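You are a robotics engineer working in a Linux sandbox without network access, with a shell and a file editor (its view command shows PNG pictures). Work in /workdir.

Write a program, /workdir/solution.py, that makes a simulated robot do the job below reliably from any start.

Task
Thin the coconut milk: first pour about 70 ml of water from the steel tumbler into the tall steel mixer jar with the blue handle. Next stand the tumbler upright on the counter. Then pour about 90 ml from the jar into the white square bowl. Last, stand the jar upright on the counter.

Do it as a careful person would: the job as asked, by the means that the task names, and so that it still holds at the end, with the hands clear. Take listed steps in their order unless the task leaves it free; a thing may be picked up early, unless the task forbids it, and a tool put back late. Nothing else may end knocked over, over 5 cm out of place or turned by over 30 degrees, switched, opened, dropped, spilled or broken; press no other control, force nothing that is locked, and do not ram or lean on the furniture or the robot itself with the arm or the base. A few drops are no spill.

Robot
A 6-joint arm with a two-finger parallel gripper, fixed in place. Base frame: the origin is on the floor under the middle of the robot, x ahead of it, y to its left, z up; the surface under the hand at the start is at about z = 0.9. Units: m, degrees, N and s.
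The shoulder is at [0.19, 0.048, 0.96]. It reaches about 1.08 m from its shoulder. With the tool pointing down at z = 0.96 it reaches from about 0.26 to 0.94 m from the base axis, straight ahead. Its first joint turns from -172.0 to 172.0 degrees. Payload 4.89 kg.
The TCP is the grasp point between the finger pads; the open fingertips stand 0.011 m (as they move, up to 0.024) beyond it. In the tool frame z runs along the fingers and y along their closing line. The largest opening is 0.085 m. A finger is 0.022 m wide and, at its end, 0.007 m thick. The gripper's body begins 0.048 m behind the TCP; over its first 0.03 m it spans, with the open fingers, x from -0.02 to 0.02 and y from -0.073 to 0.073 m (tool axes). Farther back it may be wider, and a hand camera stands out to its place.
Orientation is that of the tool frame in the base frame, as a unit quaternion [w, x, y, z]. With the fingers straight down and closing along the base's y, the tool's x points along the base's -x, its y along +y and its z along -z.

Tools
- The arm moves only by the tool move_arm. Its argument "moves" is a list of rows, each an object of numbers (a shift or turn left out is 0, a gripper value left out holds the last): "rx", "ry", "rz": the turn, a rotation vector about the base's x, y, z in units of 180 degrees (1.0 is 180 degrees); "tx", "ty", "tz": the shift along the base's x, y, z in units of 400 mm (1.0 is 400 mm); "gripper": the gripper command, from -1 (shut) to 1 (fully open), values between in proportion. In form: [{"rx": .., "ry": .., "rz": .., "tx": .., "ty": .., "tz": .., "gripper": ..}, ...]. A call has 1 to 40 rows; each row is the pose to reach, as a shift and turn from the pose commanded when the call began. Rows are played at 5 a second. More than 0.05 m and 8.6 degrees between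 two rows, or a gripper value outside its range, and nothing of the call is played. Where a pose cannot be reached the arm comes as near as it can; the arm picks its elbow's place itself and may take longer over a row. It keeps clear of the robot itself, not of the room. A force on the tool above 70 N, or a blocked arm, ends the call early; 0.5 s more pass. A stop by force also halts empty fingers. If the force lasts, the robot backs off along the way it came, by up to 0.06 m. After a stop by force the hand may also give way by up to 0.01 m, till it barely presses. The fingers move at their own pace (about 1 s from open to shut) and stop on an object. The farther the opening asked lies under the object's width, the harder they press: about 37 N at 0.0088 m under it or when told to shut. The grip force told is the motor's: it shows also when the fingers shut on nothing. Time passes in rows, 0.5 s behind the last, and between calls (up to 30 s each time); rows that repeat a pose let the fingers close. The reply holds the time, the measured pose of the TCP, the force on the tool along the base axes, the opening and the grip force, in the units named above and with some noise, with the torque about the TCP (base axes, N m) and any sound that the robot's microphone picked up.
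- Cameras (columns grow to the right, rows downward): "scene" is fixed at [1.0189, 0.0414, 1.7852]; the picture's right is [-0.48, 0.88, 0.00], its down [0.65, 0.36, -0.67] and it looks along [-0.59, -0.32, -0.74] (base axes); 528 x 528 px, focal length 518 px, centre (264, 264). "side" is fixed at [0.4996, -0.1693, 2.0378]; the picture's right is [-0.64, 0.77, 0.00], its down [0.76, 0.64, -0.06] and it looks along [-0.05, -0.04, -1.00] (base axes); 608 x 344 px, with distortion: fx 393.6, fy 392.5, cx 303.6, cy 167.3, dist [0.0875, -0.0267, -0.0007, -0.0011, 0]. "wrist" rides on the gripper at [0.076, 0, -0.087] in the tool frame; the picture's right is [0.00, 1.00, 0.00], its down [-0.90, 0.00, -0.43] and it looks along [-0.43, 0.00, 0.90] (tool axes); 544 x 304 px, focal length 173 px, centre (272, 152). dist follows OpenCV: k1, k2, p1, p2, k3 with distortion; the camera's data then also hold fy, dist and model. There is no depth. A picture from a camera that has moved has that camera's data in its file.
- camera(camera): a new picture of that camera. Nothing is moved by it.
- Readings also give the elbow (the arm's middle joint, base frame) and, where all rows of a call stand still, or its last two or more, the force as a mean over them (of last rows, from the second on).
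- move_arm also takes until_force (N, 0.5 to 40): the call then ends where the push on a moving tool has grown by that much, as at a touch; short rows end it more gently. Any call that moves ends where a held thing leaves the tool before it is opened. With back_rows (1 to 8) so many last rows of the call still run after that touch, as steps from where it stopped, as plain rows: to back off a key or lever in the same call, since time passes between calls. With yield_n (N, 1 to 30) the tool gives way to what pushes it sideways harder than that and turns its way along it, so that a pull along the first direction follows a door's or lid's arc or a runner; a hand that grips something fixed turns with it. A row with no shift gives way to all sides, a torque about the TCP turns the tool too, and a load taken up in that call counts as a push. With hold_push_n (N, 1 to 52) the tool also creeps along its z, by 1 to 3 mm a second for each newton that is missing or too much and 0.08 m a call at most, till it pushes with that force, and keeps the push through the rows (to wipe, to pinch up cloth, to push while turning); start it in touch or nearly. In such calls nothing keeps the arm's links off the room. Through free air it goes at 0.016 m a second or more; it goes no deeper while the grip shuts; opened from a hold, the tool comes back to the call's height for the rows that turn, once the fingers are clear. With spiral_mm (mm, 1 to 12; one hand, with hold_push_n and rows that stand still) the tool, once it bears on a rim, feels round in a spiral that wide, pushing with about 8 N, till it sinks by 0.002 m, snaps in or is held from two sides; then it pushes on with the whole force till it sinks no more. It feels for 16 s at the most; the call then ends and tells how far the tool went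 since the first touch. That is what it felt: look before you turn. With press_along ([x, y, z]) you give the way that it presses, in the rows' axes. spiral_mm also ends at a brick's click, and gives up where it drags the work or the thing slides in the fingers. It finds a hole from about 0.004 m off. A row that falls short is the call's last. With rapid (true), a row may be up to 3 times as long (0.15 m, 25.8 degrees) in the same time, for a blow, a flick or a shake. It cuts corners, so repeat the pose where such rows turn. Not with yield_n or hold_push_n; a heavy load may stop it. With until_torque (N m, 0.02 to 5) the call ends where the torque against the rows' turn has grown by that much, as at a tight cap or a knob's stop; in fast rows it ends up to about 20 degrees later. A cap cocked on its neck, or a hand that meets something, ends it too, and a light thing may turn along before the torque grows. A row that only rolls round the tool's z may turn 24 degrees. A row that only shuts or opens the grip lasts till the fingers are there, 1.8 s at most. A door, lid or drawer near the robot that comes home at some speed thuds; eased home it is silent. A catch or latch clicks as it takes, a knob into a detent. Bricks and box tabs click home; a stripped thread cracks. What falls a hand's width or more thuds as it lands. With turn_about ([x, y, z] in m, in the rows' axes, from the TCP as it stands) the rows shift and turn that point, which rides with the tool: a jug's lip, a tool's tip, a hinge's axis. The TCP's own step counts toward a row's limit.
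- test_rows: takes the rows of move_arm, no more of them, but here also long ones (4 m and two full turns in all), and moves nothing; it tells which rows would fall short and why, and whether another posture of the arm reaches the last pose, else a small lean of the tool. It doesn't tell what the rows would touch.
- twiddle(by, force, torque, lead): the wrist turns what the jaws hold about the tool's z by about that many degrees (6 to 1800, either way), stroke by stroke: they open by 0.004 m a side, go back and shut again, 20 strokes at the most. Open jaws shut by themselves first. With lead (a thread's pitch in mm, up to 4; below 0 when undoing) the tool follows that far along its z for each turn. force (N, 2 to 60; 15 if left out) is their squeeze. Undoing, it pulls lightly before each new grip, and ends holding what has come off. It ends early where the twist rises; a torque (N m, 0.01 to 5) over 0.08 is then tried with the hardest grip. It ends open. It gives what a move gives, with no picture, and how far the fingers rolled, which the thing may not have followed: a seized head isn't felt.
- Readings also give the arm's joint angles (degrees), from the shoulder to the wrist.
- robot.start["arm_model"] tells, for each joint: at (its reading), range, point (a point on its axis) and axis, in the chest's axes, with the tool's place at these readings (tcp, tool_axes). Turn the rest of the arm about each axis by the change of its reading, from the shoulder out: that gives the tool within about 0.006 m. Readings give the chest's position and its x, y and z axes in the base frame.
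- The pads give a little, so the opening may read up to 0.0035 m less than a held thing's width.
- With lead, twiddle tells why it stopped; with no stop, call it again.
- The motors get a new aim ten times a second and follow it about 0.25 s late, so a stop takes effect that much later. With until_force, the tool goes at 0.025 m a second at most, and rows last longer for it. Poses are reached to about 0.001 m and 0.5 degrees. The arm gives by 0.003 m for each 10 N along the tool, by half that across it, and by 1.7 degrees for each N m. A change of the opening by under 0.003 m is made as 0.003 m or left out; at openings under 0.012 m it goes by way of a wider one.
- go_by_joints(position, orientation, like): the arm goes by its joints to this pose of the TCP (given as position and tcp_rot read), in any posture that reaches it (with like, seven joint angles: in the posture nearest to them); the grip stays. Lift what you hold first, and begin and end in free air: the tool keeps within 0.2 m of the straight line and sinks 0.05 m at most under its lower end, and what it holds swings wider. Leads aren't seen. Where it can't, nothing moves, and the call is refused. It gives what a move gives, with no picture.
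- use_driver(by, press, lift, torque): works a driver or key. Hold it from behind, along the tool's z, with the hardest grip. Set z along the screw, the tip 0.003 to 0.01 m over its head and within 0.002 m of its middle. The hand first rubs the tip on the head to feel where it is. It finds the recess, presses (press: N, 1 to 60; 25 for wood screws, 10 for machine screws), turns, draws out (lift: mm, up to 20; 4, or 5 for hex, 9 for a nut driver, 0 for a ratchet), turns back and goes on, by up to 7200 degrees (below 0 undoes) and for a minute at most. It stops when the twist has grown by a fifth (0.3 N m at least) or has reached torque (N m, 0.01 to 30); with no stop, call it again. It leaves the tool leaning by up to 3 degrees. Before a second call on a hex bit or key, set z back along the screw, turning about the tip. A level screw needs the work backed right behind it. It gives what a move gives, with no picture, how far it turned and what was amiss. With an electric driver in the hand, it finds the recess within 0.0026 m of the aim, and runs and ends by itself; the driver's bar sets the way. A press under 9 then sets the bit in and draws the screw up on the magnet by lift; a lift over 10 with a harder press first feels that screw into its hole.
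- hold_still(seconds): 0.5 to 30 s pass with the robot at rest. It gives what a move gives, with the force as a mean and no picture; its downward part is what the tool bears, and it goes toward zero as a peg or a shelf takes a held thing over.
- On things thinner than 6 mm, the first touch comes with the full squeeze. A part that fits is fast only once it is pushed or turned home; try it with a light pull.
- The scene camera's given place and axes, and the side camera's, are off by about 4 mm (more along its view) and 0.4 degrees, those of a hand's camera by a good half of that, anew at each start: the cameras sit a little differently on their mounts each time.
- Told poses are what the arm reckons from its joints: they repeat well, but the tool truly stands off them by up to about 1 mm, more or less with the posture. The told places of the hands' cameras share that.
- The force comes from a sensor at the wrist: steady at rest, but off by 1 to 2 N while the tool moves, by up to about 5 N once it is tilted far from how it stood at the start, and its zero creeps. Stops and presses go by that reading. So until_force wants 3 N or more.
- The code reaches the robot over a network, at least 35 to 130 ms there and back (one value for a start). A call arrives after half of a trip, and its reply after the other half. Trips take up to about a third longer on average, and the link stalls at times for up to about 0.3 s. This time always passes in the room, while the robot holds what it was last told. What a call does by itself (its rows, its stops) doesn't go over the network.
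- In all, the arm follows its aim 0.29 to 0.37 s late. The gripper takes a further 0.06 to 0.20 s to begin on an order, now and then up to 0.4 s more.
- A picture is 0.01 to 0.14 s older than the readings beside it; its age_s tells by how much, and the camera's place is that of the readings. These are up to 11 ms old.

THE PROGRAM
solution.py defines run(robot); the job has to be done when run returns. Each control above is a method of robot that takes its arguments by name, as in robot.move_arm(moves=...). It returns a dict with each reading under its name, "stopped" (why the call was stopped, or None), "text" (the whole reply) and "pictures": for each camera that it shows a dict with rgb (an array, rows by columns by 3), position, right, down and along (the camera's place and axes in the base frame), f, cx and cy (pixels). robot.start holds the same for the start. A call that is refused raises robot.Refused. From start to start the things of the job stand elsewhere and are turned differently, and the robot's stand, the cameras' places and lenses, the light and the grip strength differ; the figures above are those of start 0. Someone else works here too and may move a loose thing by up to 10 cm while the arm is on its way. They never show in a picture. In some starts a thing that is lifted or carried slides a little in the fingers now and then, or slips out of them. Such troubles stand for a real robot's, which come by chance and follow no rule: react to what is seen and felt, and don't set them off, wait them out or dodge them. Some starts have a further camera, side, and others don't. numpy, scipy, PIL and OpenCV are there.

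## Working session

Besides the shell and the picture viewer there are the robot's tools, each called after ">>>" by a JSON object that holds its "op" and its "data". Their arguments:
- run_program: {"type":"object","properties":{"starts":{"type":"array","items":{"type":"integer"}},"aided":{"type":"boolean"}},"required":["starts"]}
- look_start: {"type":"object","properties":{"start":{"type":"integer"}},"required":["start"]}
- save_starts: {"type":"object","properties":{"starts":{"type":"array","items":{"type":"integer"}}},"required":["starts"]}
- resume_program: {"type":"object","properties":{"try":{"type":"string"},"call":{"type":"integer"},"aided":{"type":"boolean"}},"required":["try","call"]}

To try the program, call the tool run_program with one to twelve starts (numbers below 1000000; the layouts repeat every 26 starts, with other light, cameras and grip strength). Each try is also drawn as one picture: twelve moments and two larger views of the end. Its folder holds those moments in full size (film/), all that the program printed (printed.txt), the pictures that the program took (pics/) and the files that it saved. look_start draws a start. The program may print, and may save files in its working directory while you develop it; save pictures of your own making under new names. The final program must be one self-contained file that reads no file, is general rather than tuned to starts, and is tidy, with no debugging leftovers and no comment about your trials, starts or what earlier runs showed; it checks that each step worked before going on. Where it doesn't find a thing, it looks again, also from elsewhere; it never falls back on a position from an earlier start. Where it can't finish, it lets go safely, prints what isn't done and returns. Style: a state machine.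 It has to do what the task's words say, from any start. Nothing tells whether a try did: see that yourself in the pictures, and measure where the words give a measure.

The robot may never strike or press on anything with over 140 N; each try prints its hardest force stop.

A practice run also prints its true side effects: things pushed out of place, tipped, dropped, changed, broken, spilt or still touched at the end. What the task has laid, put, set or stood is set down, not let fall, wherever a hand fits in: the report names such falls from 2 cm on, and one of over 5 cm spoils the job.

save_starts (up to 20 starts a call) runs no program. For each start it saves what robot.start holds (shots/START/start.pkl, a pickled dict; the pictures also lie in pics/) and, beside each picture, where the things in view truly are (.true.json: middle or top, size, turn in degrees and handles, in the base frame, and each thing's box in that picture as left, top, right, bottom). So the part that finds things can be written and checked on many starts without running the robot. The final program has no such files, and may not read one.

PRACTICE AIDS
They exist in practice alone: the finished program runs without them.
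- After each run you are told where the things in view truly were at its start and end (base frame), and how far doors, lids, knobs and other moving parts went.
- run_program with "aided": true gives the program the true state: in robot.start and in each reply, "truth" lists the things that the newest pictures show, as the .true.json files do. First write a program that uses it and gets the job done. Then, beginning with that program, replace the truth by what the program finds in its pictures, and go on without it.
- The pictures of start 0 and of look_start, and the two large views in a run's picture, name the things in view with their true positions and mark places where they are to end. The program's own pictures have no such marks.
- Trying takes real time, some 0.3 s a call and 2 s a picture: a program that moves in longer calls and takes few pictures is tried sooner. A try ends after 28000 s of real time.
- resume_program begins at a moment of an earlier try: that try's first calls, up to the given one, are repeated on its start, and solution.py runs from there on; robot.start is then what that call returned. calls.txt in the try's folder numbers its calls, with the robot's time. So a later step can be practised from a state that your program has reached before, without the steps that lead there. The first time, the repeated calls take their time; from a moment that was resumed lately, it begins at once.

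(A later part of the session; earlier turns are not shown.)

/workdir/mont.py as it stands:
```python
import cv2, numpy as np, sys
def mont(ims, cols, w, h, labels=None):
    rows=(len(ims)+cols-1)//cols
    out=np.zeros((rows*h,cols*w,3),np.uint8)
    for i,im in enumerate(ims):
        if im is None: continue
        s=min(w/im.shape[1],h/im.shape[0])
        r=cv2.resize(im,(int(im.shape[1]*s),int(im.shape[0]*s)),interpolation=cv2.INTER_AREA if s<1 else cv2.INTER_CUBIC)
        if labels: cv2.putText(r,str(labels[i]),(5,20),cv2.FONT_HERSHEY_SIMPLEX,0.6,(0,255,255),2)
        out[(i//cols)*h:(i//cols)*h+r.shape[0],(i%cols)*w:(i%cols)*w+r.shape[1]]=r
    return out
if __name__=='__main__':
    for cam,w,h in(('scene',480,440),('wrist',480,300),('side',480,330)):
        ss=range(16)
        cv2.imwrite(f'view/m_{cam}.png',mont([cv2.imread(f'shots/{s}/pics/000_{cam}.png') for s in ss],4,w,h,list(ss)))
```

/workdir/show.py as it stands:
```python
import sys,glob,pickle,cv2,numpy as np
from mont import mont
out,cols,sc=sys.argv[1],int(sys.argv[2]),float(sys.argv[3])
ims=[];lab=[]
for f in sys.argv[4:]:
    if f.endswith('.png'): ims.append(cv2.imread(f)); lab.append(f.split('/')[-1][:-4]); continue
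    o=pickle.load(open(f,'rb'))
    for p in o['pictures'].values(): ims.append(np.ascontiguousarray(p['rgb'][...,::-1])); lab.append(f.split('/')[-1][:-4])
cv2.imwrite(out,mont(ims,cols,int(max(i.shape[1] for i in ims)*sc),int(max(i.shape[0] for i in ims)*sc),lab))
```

View /workdir/runs/010_start9/film.png

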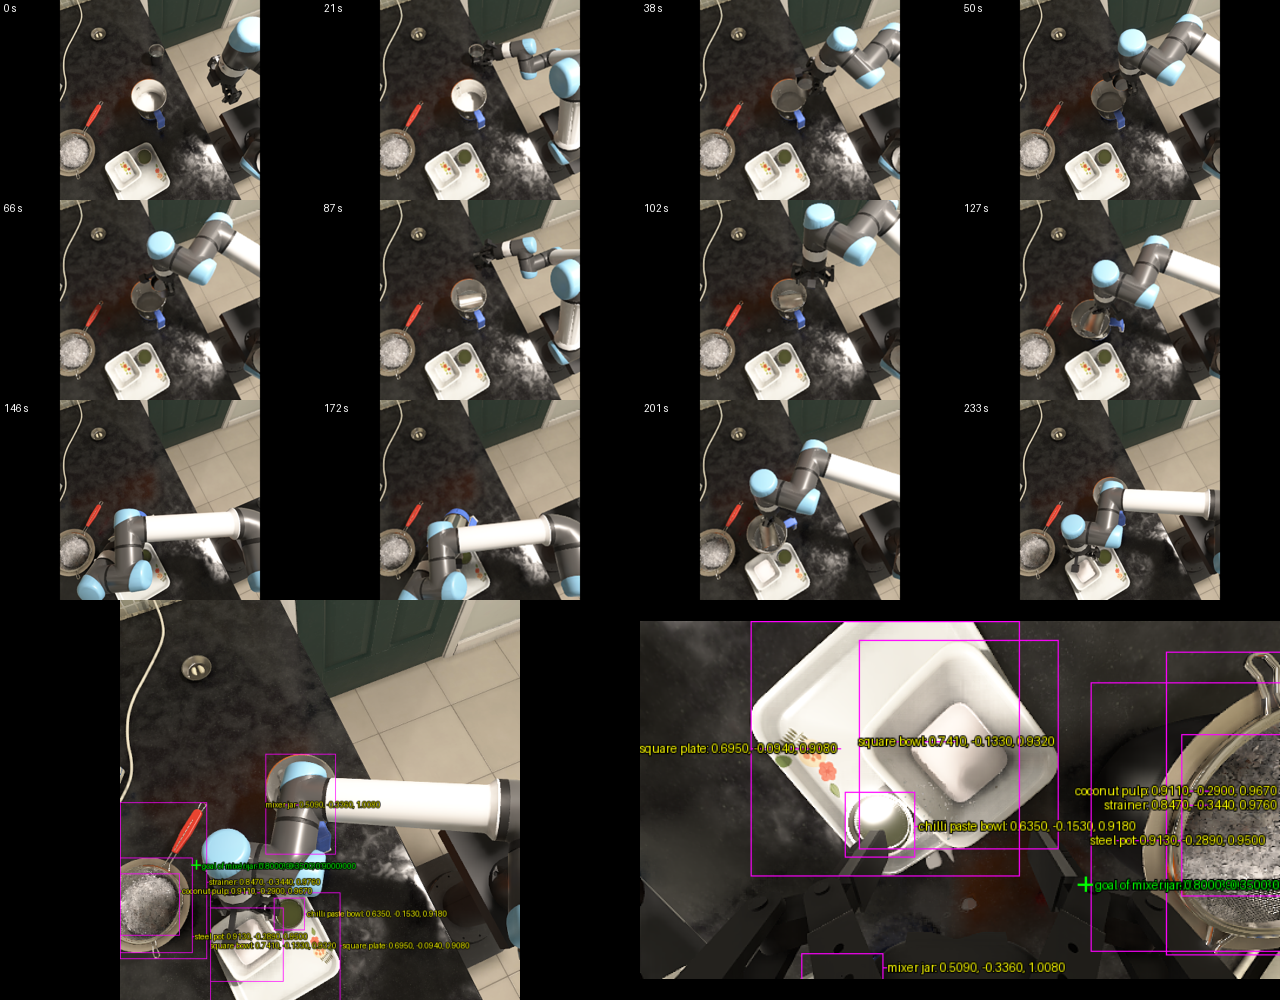

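```bash
cd /workdir; python3 show.py view/a.png 3 1 runs/010_start0/p00[3-9]*.pkl runs/010_start0/p01[0134567]*.pkl; for s in 0 11 5; do echo == $s; grep -E "^ |^az|^psi|^\(|shut|^up" runs/010_start$s/printed.txt | cut -c1-150; done
```

```text
== 0
az -20.0 [-80.0487  30.5483 114.8245 188.5702  40.0904 140.8287]
     pre [0.487, -0.556, 0.953] -9.0 tilt 0 [0.9, 1.005]
shut t 24.8 F [-1.47, -0.1, 2.65] M [0.05, -0.06, 0.07] gap 0.068 36.5 p [0.4812, -0.554, 0.9588]
up t 30.4 F [-1.74, -0.2, -3.46] M [0.03, -0.13, 0.09] gap 0.068 36.4 p [0.4816, -0.5538, 1.2078]
psi -10.0
     t20a [0.38, -0.22, 1.185] 2.0 tilt 20 [1.12, 1.249]
     t35a [0.372, -0.219, 1.175] 3.0 tilt 35 [1.107, 1.243]
     t45a [0.369, -0.218, 1.169] 5.0 tilt 45 [1.101, 1.237]
     t52a [0.368, -0.218, 1.17] 7.0 tilt 51 [1.103, 1.236]
     t58a [0.368, -0.218, 1.17] 10.0 tilt 56 [1.105, 1.236]
     t64a [0.369, -0.218, 1.171] 13.0 tilt 62 [1.108, 1.234]
     t70a [0.371, -0.219, 1.171] 17.0 tilt 67 [1.111, 1.232]
     back62 [0.369, -0.218, 1.171] 12.0 tilt 60 [1.106, 1.235]
     back45 [0.369, -0.218, 1.168] 5.0 tilt 43 [1.1, 1.237]
     back20 [0.381, -0.22, 1.184] 2.0 tilt 17 [1.121, 1.248]
     back0 [0.397, -0.222, 1.201] 1.0 tilt 3 [1.147, 1.256]
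(np.float64(0.8710686810221252), -3.839724354387525, -1, np.float64(0.8726646259971648), 0)
shut t 119.5 F [-1.9, 2.89, 0.32] M [0.03, 0.01, 0.06] gap 0.0048 35.2 p [0.4059, -0.1907, 1.0945]
     jshut [0.432, -0.237, 1.008] -175.0 tilt 0 [0.9, 1.115]
up t 123.7 F [-0.43, 0.17, -12.78] M [0.57, 0.41, 0.0] gap 0.0048 34.8 p [0.4062, -0.191, 1.1549]
     jup [0.431, -0.237, 1.067] -176.0 tilt 1 [0.957, 1.177]
     j20a [0.647, -0.271, 1.073] -88.0 tilt 21 [0.93, 1.215]
     j35a [0.642, -0.275, 1.065] -87.0 tilt 34 [0.909, 1.221]
     j45a [0.642, -0.273, 1.059] -83.0 tilt 44 [0.899, 1.219]
     j50a [0.645, -0.272, 1.054] -81.0 tilt 49 [0.894, 1.215]
     j53a [0.643, -0.273, 1.052] -79.0 tilt 52 [0.892, 1.212]
     j56a [0.643, -0.272, 1.051] -77.0 tilt 55 [0.891, 1.21]
     j58a [0.644, -0.272, 1.049] -76.0 tilt 57 [0.891, 1.208]
     j60a [0.644, -0.272, 1.054] -74.0 tilt 59 [0.897, 1.212]
     j62a [0.644, -0.271, 1.059] -73.0 tilt 61 [0.903, 1.215]
     jback57 [0.643, -0.273, 1.051] -76.0 tilt 57 [0.892, 1.21]
     jback45 [0.641, -0.274, 1.059] -83.0 tilt 44 [0.899, 1.219]
     jback20 [0.643, -0.272, 1.068] -90.0 tilt 21 [0.925, 1.21]
     jback0 [0.656, -0.256, 1.058] -91.0 tilt 3 [0.946, 1.17]
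== 11
az -10.0 [-73.4246  37.8464  99.4539 177.3773  37.8462 136.8166]
     pre [0.577, -0.578, 0.953] 34.0 tilt 0 [0.9, 1.005]
shut t 22.3 F [0.5, 0.62, -0.67] M [0.08, 0.11, -0.16] gap 0.0672 23.5 p [0.5709, -0.5767, 0.9586]
up t 28.2 F [1.33, 0.33, -4.3] M [0.08, -0.02, -0.14] gap 0.0672 23.8 p [0.571, -0.5764, 1.2083]
psi -10.0
     t20a [0.389, -0.215, 1.185] 36.0 tilt 20 [1.118, 1.252]
     t35a [0.382, -0.213, 1.175] 40.0 tilt 35 [1.102, 1.248]
     t45a [0.379, -0.213, 1.169] 44.0 tilt 45 [1.095, 1.243]
     t52a [0.379, -0.212, 1.17] 48.0 tilt 52 [1.096, 1.243]
     t58a [0.379, -0.213, 1.17] 51.0 tilt 58 [1.098, 1.243]
     t64a [0.379, -0.213, 1.171] 55.0 tilt 64 [1.101, 1.241]
     t70a [0.38, -0.213, 1.172] 60.0 tilt 70 [1.105, 1.239]
     back62 [0.379, -0.213, 1.171] 54.0 tilt 62 [1.1, 1.242]
     back45 [0.379, -0.213, 1.169] 44.0 tilt 45 [1.095, 1.243]
     back20 [0.389, -0.215, 1.185] 36.0 tilt 20 [1.118, 1.252]
     back0 [0.405, -0.218, 1.202] 34.0 tilt 0 [1.15, 1.255]
(np.float64(0.9621881411179222), -2.3387411976724017, -1, np.float64(0.8726646259971648), 0)
shut t 126.0 F [0.22, -0.33, 0.83] M [0.11, 0.2, 0.09] gap 0.0048 22.2 p [0.4197, -0.2752, 1.095]
     jshut [0.468, -0.253, 1.008] -89.0 tilt 0 [0.9, 1.115]
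up t 130.4 F [0.13, -0.2, -12.76] M [-0.47, 0.65, 0.0] gap 0.0053 22.4 p [0.4198, -0.2753, 1.1546]
     jup [0.466, -0.255, 1.066] -90.0 tilt 2 [0.954, 1.177]
     j20a [0.65, -0.222, 1.075] -84.0 tilt 21 [0.932, 1.218]
     j35a [0.647, -0.223, 1.071] -80.0 tilt 36 [0.915, 1.227]
     j45a [0.65, -0.221, 1.064] -76.0 tilt 44 [0.904, 1.223]
     j50a [0.651, -0.218, 1.058] -74.0 tilt 49 [0.899, 1.218]
     j53a [0.652, -0.219, 1.057] -72.0 tilt 52 [0.898, 1.216]
     j56a [0.652, -0.219, 1.055] -70.0 tilt 55 [0.896, 1.213]
     j58a [0.652, -0.218, 1.052] -69.0 tilt 57 [0.895, 1.21]
     j60a [0.652, -0.217, 1.057] -68.0 tilt 59 [0.901, 1.214]
     j62a [0.653, -0.217, 1.062] -66.0 tilt 61 [0.906, 1.217]
     j64a [0.653, -0.216, 1.066] -65.0 tilt 63 [0.912, 1.22]
     jback59 [0.652, -0.219, 1.055] -68.0 tilt 59 [0.898, 1.212]
     jback45 [0.649, -0.222, 1.065] -76.0 tilt 45 [0.905, 1.224]
     jback20 [0.648, -0.221, 1.074] -83.0 tilt 21 [0.932, 1.217]
     jback0 [0.659, -0.207, 1.065] -85.0 tilt 2 [0.955, 1.176]
== 5
az -29.999999999999996 [-86.3213  39.5633  97.7017 183.4688  42.7136 144.835 ]
     pre [0.423, -0.706, 0.953] 38.0 tilt 0 [0.9, 1.005]
shut t 20.1 F [2.24, -1.37, -0.29] M [-0.03, 0.17, -0.08] gap 0.0684 28.4 p [0.4176, -0.7027, 0.9586]
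up t 25.9 F [2.2, -1.94, -3.78] M [-0.01, 0.04, 0.02] gap 0.0684 28.7 p [0.4174, -0.703, 1.2083]
psi 40.0
     t20a [0.392, -0.143, 1.185] 109.0 tilt 20 [1.119, 1.25]
     t35a [0.386, -0.148, 1.175] 112.0 tilt 35 [1.104, 1.245]
     t45a [0.384, -0.15, 1.168] 114.0 tilt 45 [1.097, 1.239]
     t52a [0.383, -0.151, 1.169] 116.0 tilt 52 [1.099, 1.239]
     t58a [0.383, -0.151, 1.17] 118.0 tilt 58 [1.102, 1.239]
     t64a [0.383, -0.151, 1.171] 120.0 tilt 64 [1.104, 1.237]
     t70a [0.384, -0.15, 1.171] 122.0 tilt 70 [1.108, 1.235]
     back62 [0.384, -0.151, 1.17] 119.0 tilt 61 [1.103, 1.238]
     back45 [0.383, -0.151, 1.168] 114.0 tilt 45 [1.097, 1.24]
     back20 [0.392, -0.144, 1.185] 109.0 tilt 19 [1.119, 1.25]
     back0 [0.404, -0.133, 1.202] 108.0 tilt 1 [1.148, 1.255]
(np.float64(0.9621881411179222), -3.5779249665883754, -1, np.float64(0.8726646259971648), 0)
shut t 124.6 F [-1.8, 2.31, -0.41] M [-0.03, 0.08, 0.03] gap 0.0048 27.5 p [0.3921, -0.0655, 1.0945]
     jshut [0.428, -0.104, 1.008] -160.0 tilt 0 [0.9, 1.115]
up t 129.0 F [-0.15, -0.02, -14.09] M [0.39, 0.55, -0.03] gap 0.0048 27.1 p [0.392, -0.0658, 1.1553]
     jup [0.427, -0.104, 1.067] -160.0 tilt 1 [0.957, 1.177]
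     j20a [0.651, -0.221, 1.076] -84.0 tilt 21 [0.934, 1.219]
     j35a [0.647, -0.223, 1.072] -80.0 tilt 36 [0.916, 1.228]
     j45a [0.649, -0.221, 1.065] -76.0 tilt 45 [0.905, 1.224]
     j50a [0.651, -0.219, 1.06] -74.0 tilt 50 [0.9, 1.219]
     j53a [0.652, -0.219, 1.057] -72.0 tilt 52 [0.898, 1.217]
     j56a [0.651, -0.219, 1.055] -71.0 tilt 55 [0.897, 1.213]
     j58a [0.651, -0.218, 1.053] -69.0 tilt 57 [0.896, 1.211]
     j60a [0.651, -0.217, 1.058] -68.0 tilt 59 [0.902, 1.214]
     j62a [0.652, -0.217, 1.062] -67.0 tilt 61 [0.907, 1.217]
     j64a [0.653, -0.216, 1.067] -65.0 tilt 64 [0.914, 1.221]
     jback59 [0.651, -0.218, 1.056] -68.0 tilt 59 [0.899, 1.212]
     jback45 [0.648, -0.222, 1.065] -76.0 tilt 45 [0.905, 1.224]
     jback20 [0.647, -0.219, 1.076] -84.0 tilt 21 [0.934, 1.217]
     jback0 [0.658, -0.207, 1.066] -85.0 tilt 3 [0.954, 1.177]
```

View /workdir/view/a.png

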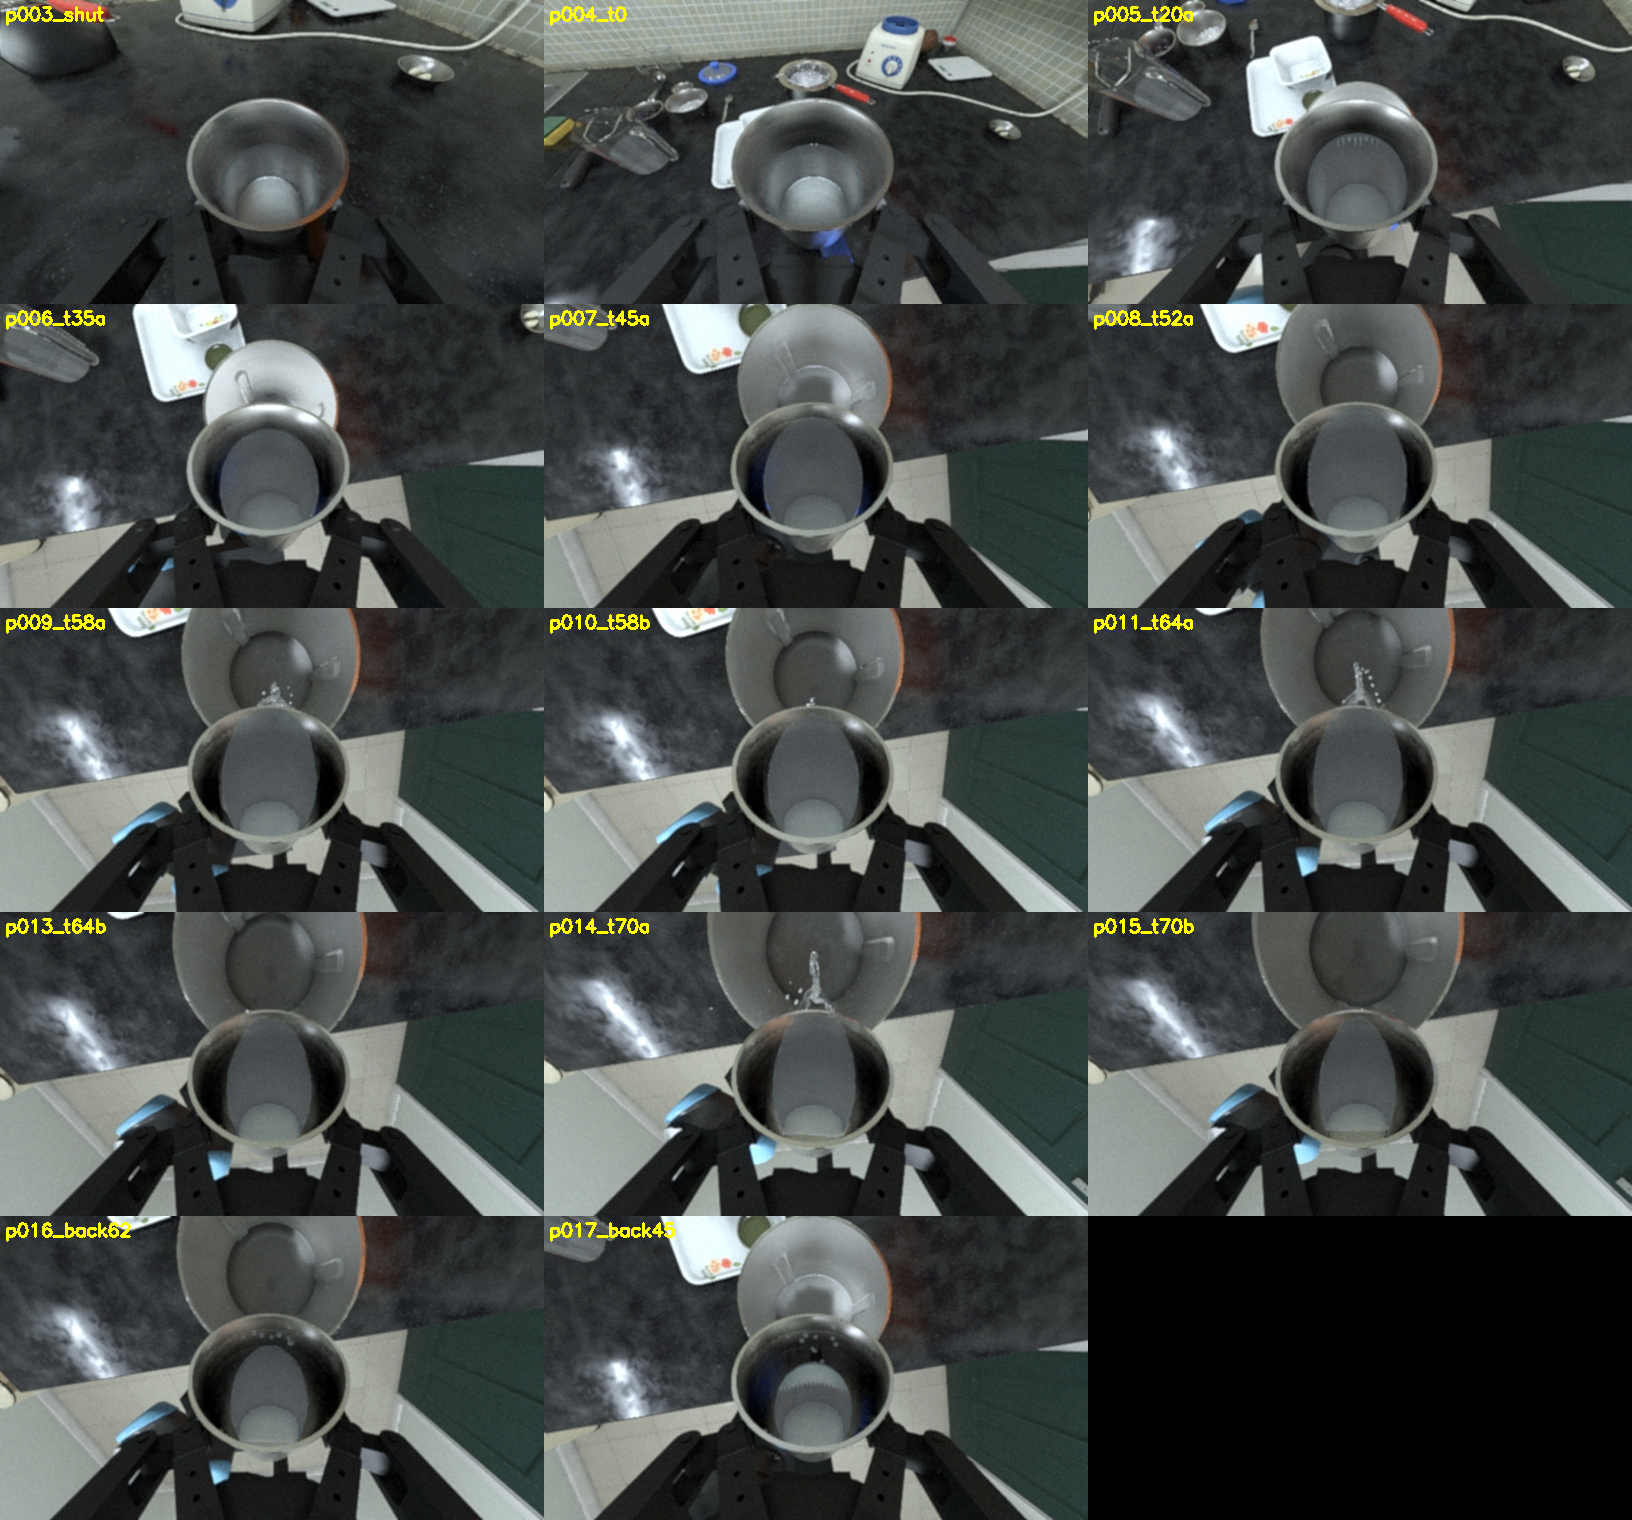

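```bash
cd /workdir; python3 show.py view/b.png 3 1 runs/010_start9/p00[2-7]*.pkl runs/010_start11/p00[2-4]*.pkl runs/010_start5/p00[2-4]*.pkl
```

```text
(no output)
```

View /workdir/view/b.png

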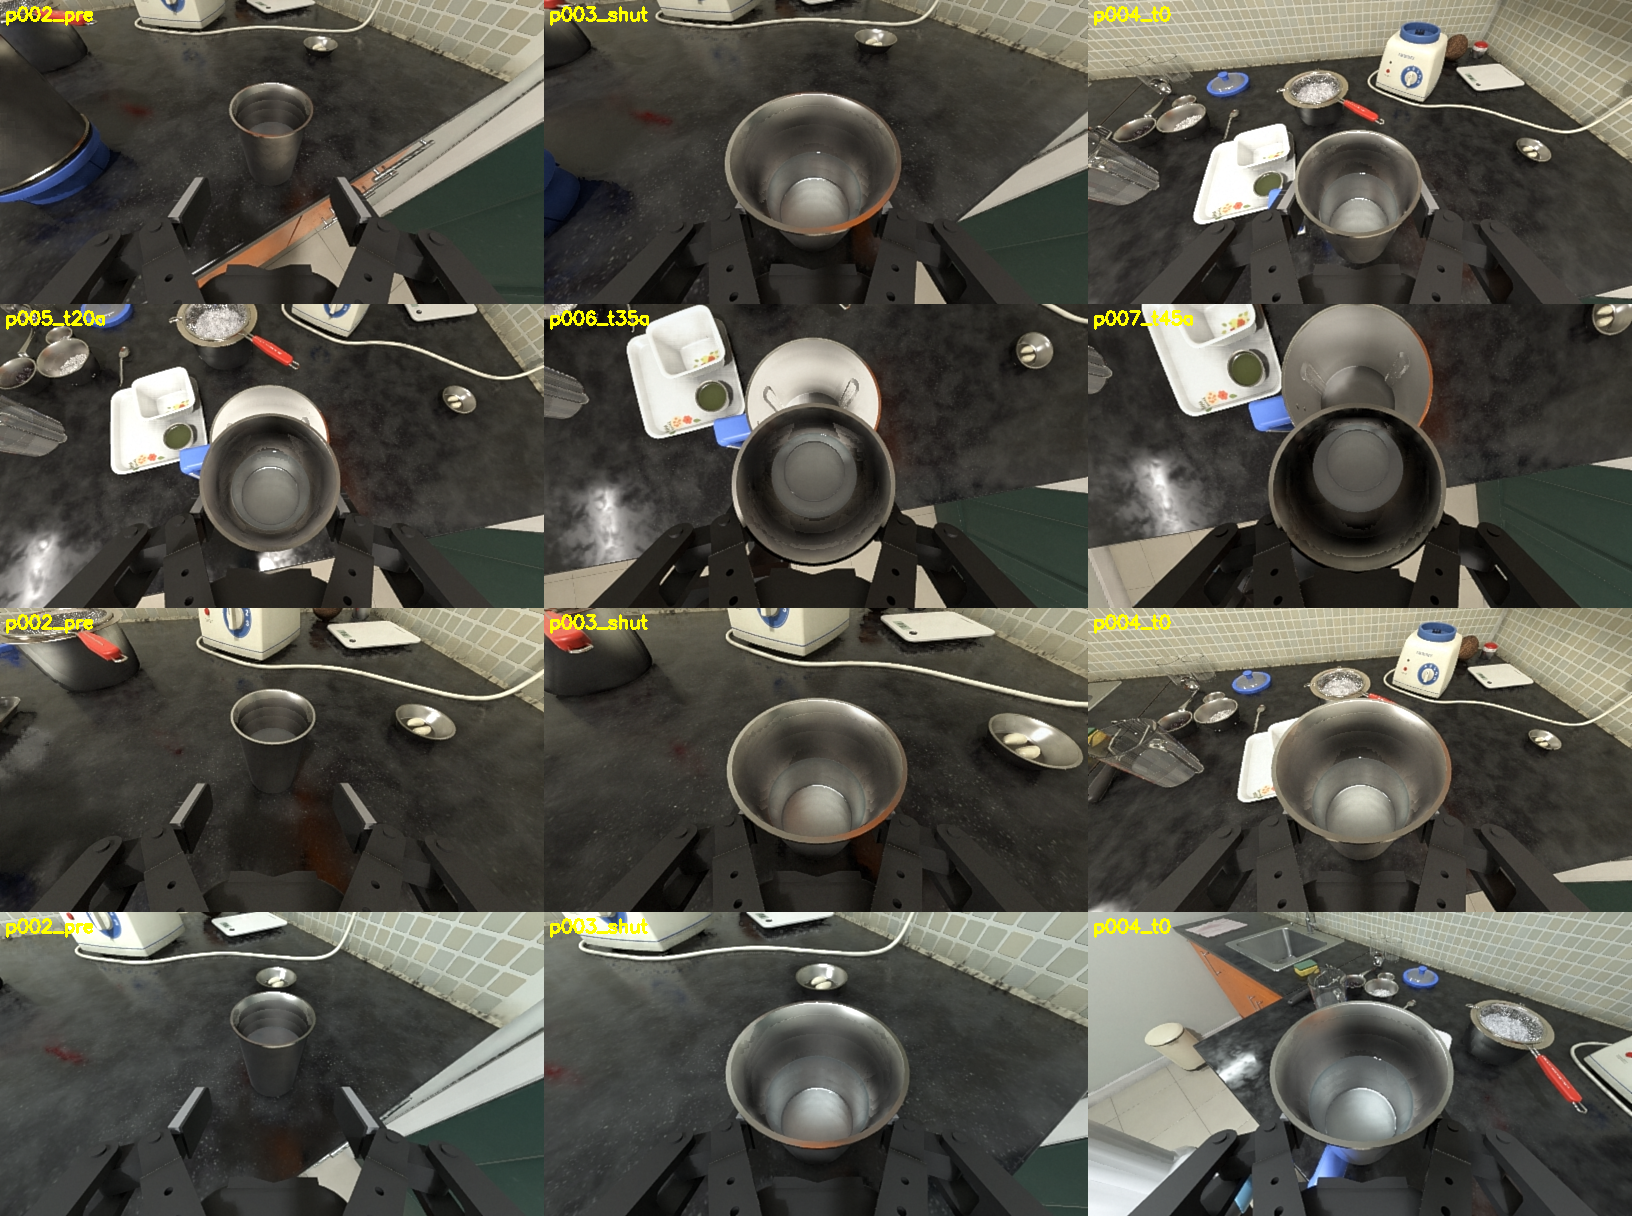

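```bash
cd /workdir; ls runs/010_start0/*.pkl | tail -26; python3 show.py view/a.png 3 1 runs/010_start0/p0[234]*_j[a-z0-9]*.pkl runs/010_start0/p*bowl.pkl
```

```text
runs/010_start0/p018_back20.pkl
runs/010_start0/p019_back0.pkl
runs/010_start0/p020_down.pkl
runs/010_start0/p021_jar1.pkl
runs/010_start0/p022_jpre.pkl
runs/010_start0/p023_jshut.pkl
runs/010_start0/p024_jup.pkl
runs/010_start0/p025_j20a.pkl
runs/010_start0/p026_j35a.pkl
runs/010_start0/p027_j45a.pkl
runs/010_start0/p028_j50a.pkl
runs/010_start0/p029_j53a.pkl
runs/010_start0/p030_j56a.pkl
runs/010_start0/p031_j58a.pkl
runs/010_start0/p032_s58.pkl
runs/010_start0/p033_j58b.pkl
runs/010_start0/p034_j60a.pkl
runs/010_start0/p035_j62a.pkl
runs/010_start0/p036_s62.pkl
runs/010_start0/p037_j62b.pkl
runs/010_start0/p038_jback57.pkl
runs/010_start0/p039_jback45.pkl
runs/010_start0/p040_jback20.pkl
runs/010_start0/p041_jback0.pkl
runs/010_start0/p042_jar2.pkl
runs/010_start0/p043_bowl.pkl
```

View /workdir/view/a.png

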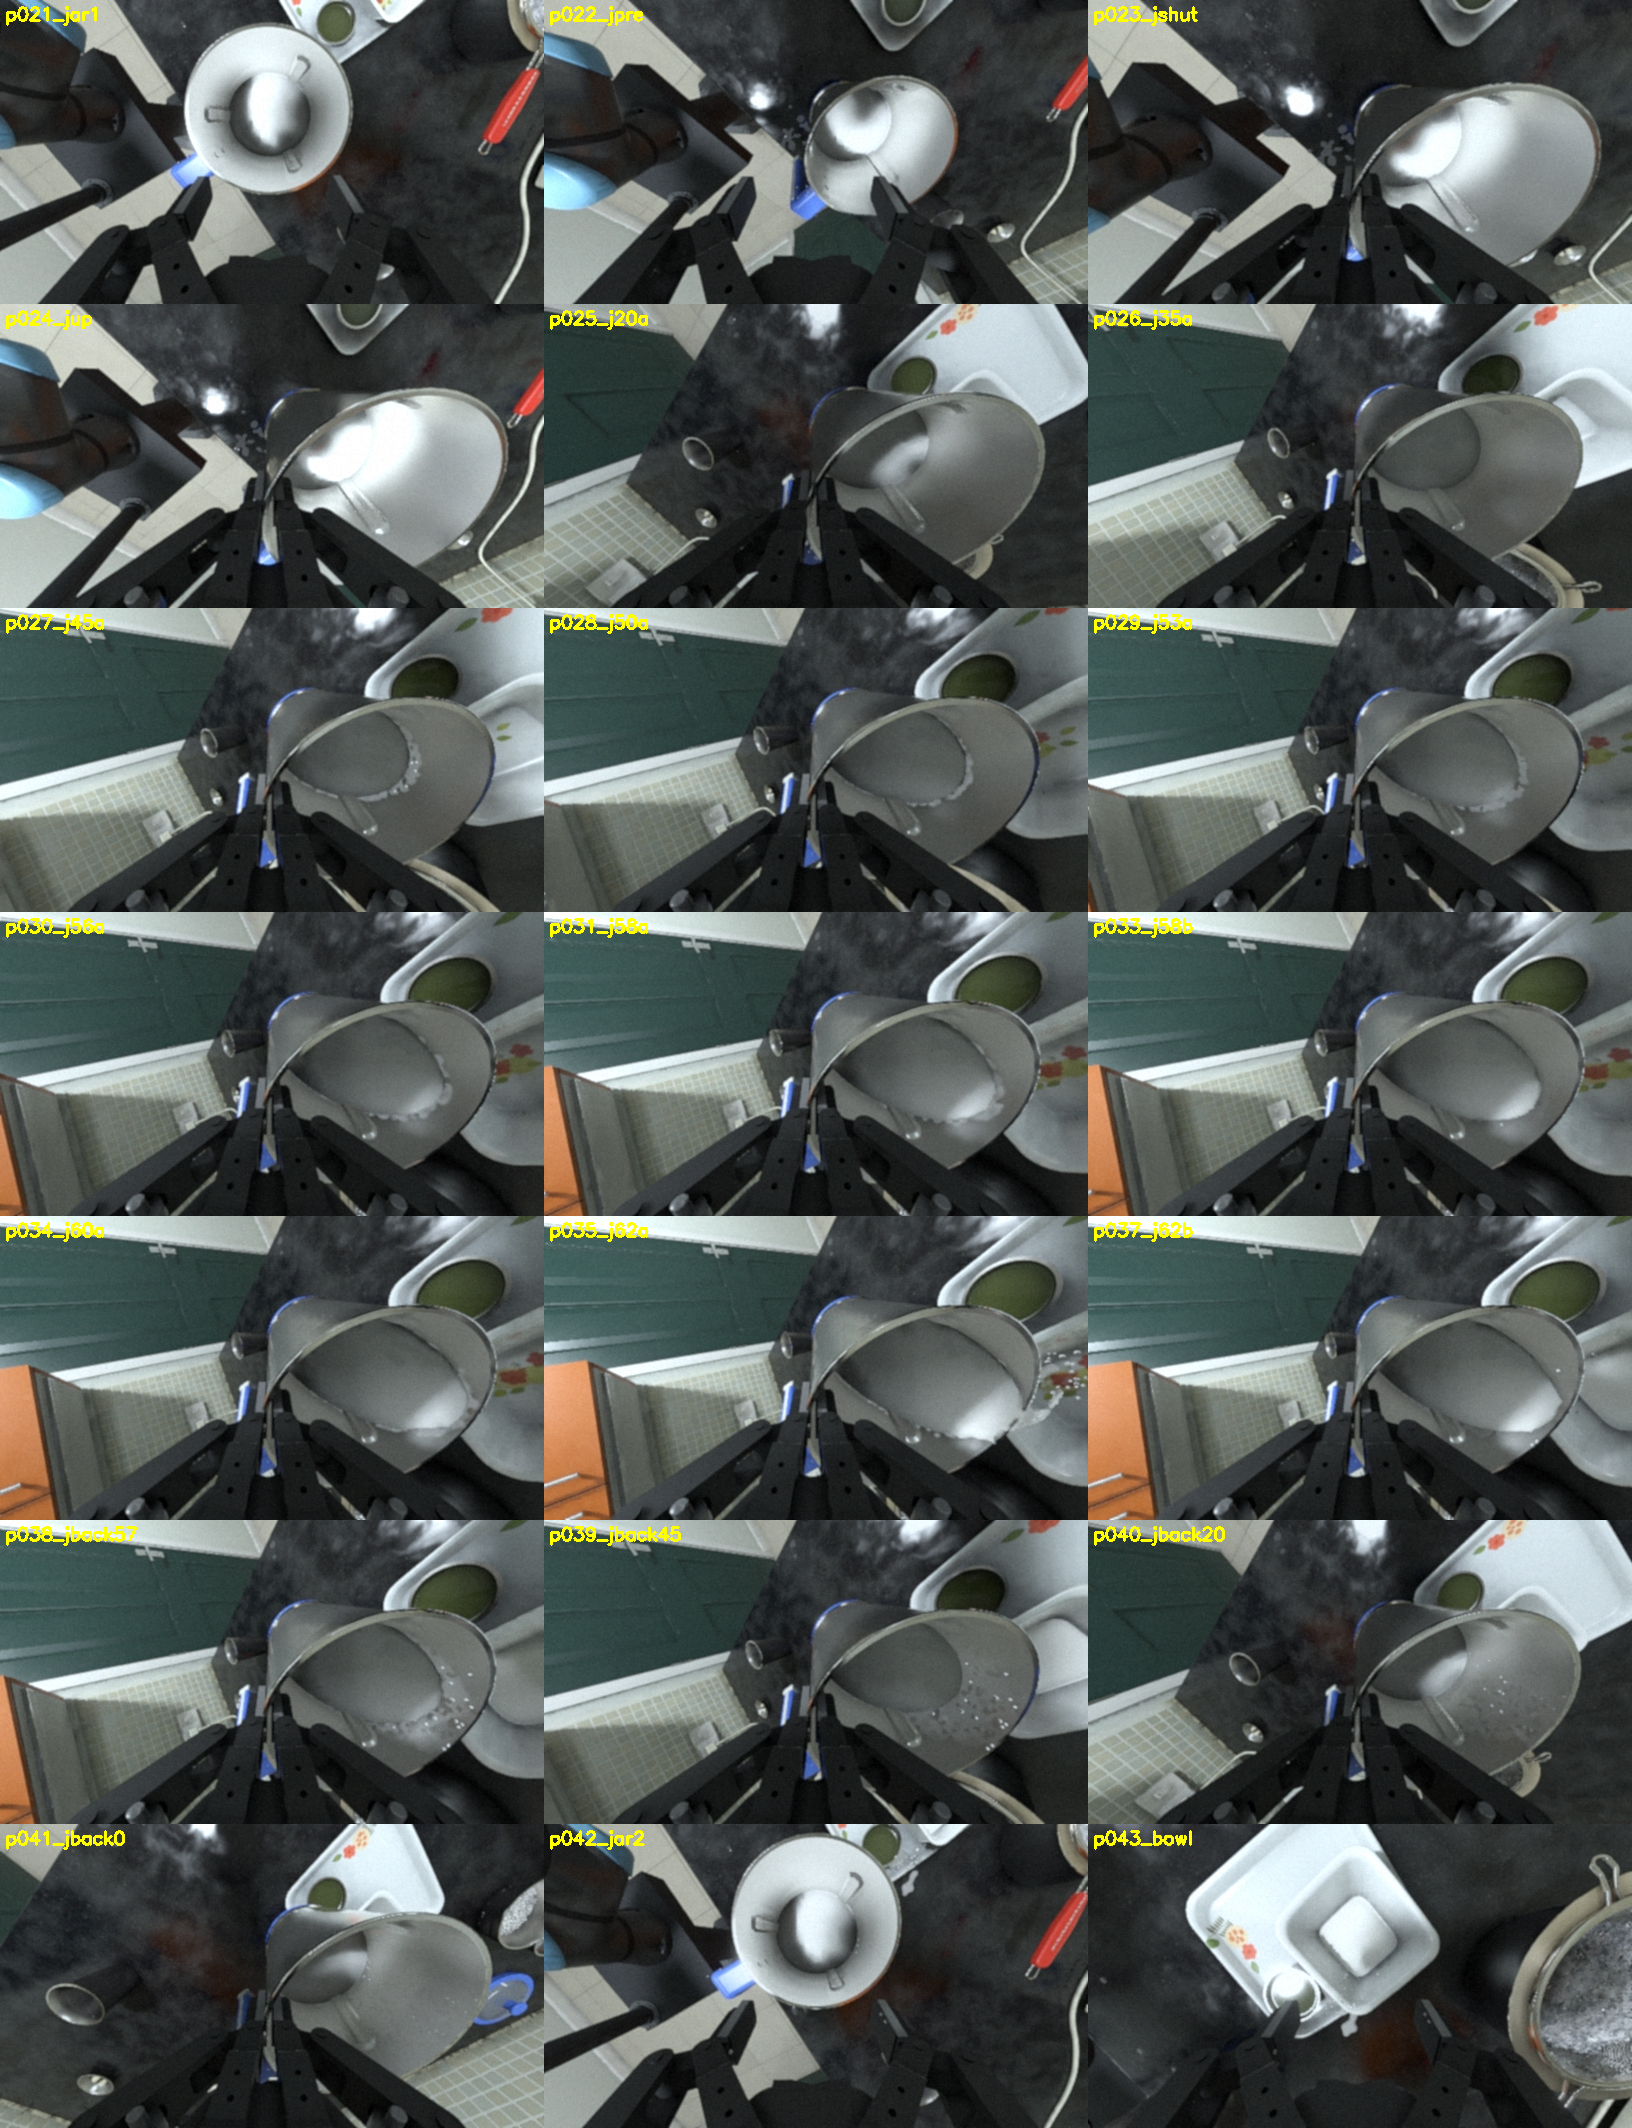

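```bash
cd /workdir; cat crop.py; python3 show.py view/a.png 2 1.6 runs/010_start{0,11,5,9}/p*bowl.pkl runs/010_start{0,11,5}/p*jup.pkl; python3 show.py view/b.png 3 1.1 runs/010_start{0,11,5}/p*_s[0-9]*.pkl
```

```text
import cv2, json, numpy as np
from mont import mont
for name,key in(('mixer jar','jar'),('steel tumbler','tum'),('square bowl','bowl')):
    ims=[];lab=[]
    for s in range(16):
        for cam in ('scene','wrist'):
            if cam=='wrist' and not(key=='jar' and s in(1,3,5,8,13,15,9,12)): continue
            im=cv2.imread(f'shots/{s}/pics/000_{cam}.png')
            for t in json.load(open(f'shots/{s}/pics/000_{cam}.true.json'))['things']:
                if t['name']==name:
                    l,tp,r,b=t['box'];m=8
                    ims.append(im[max(tp-m,0):b+m,max(l-m,0):r+m]);lab.append(f'{s}{cam[0]}')
    cv2.imwrite(f'view/c_{key}.png',mont(ims,6,320,340,lab))
```

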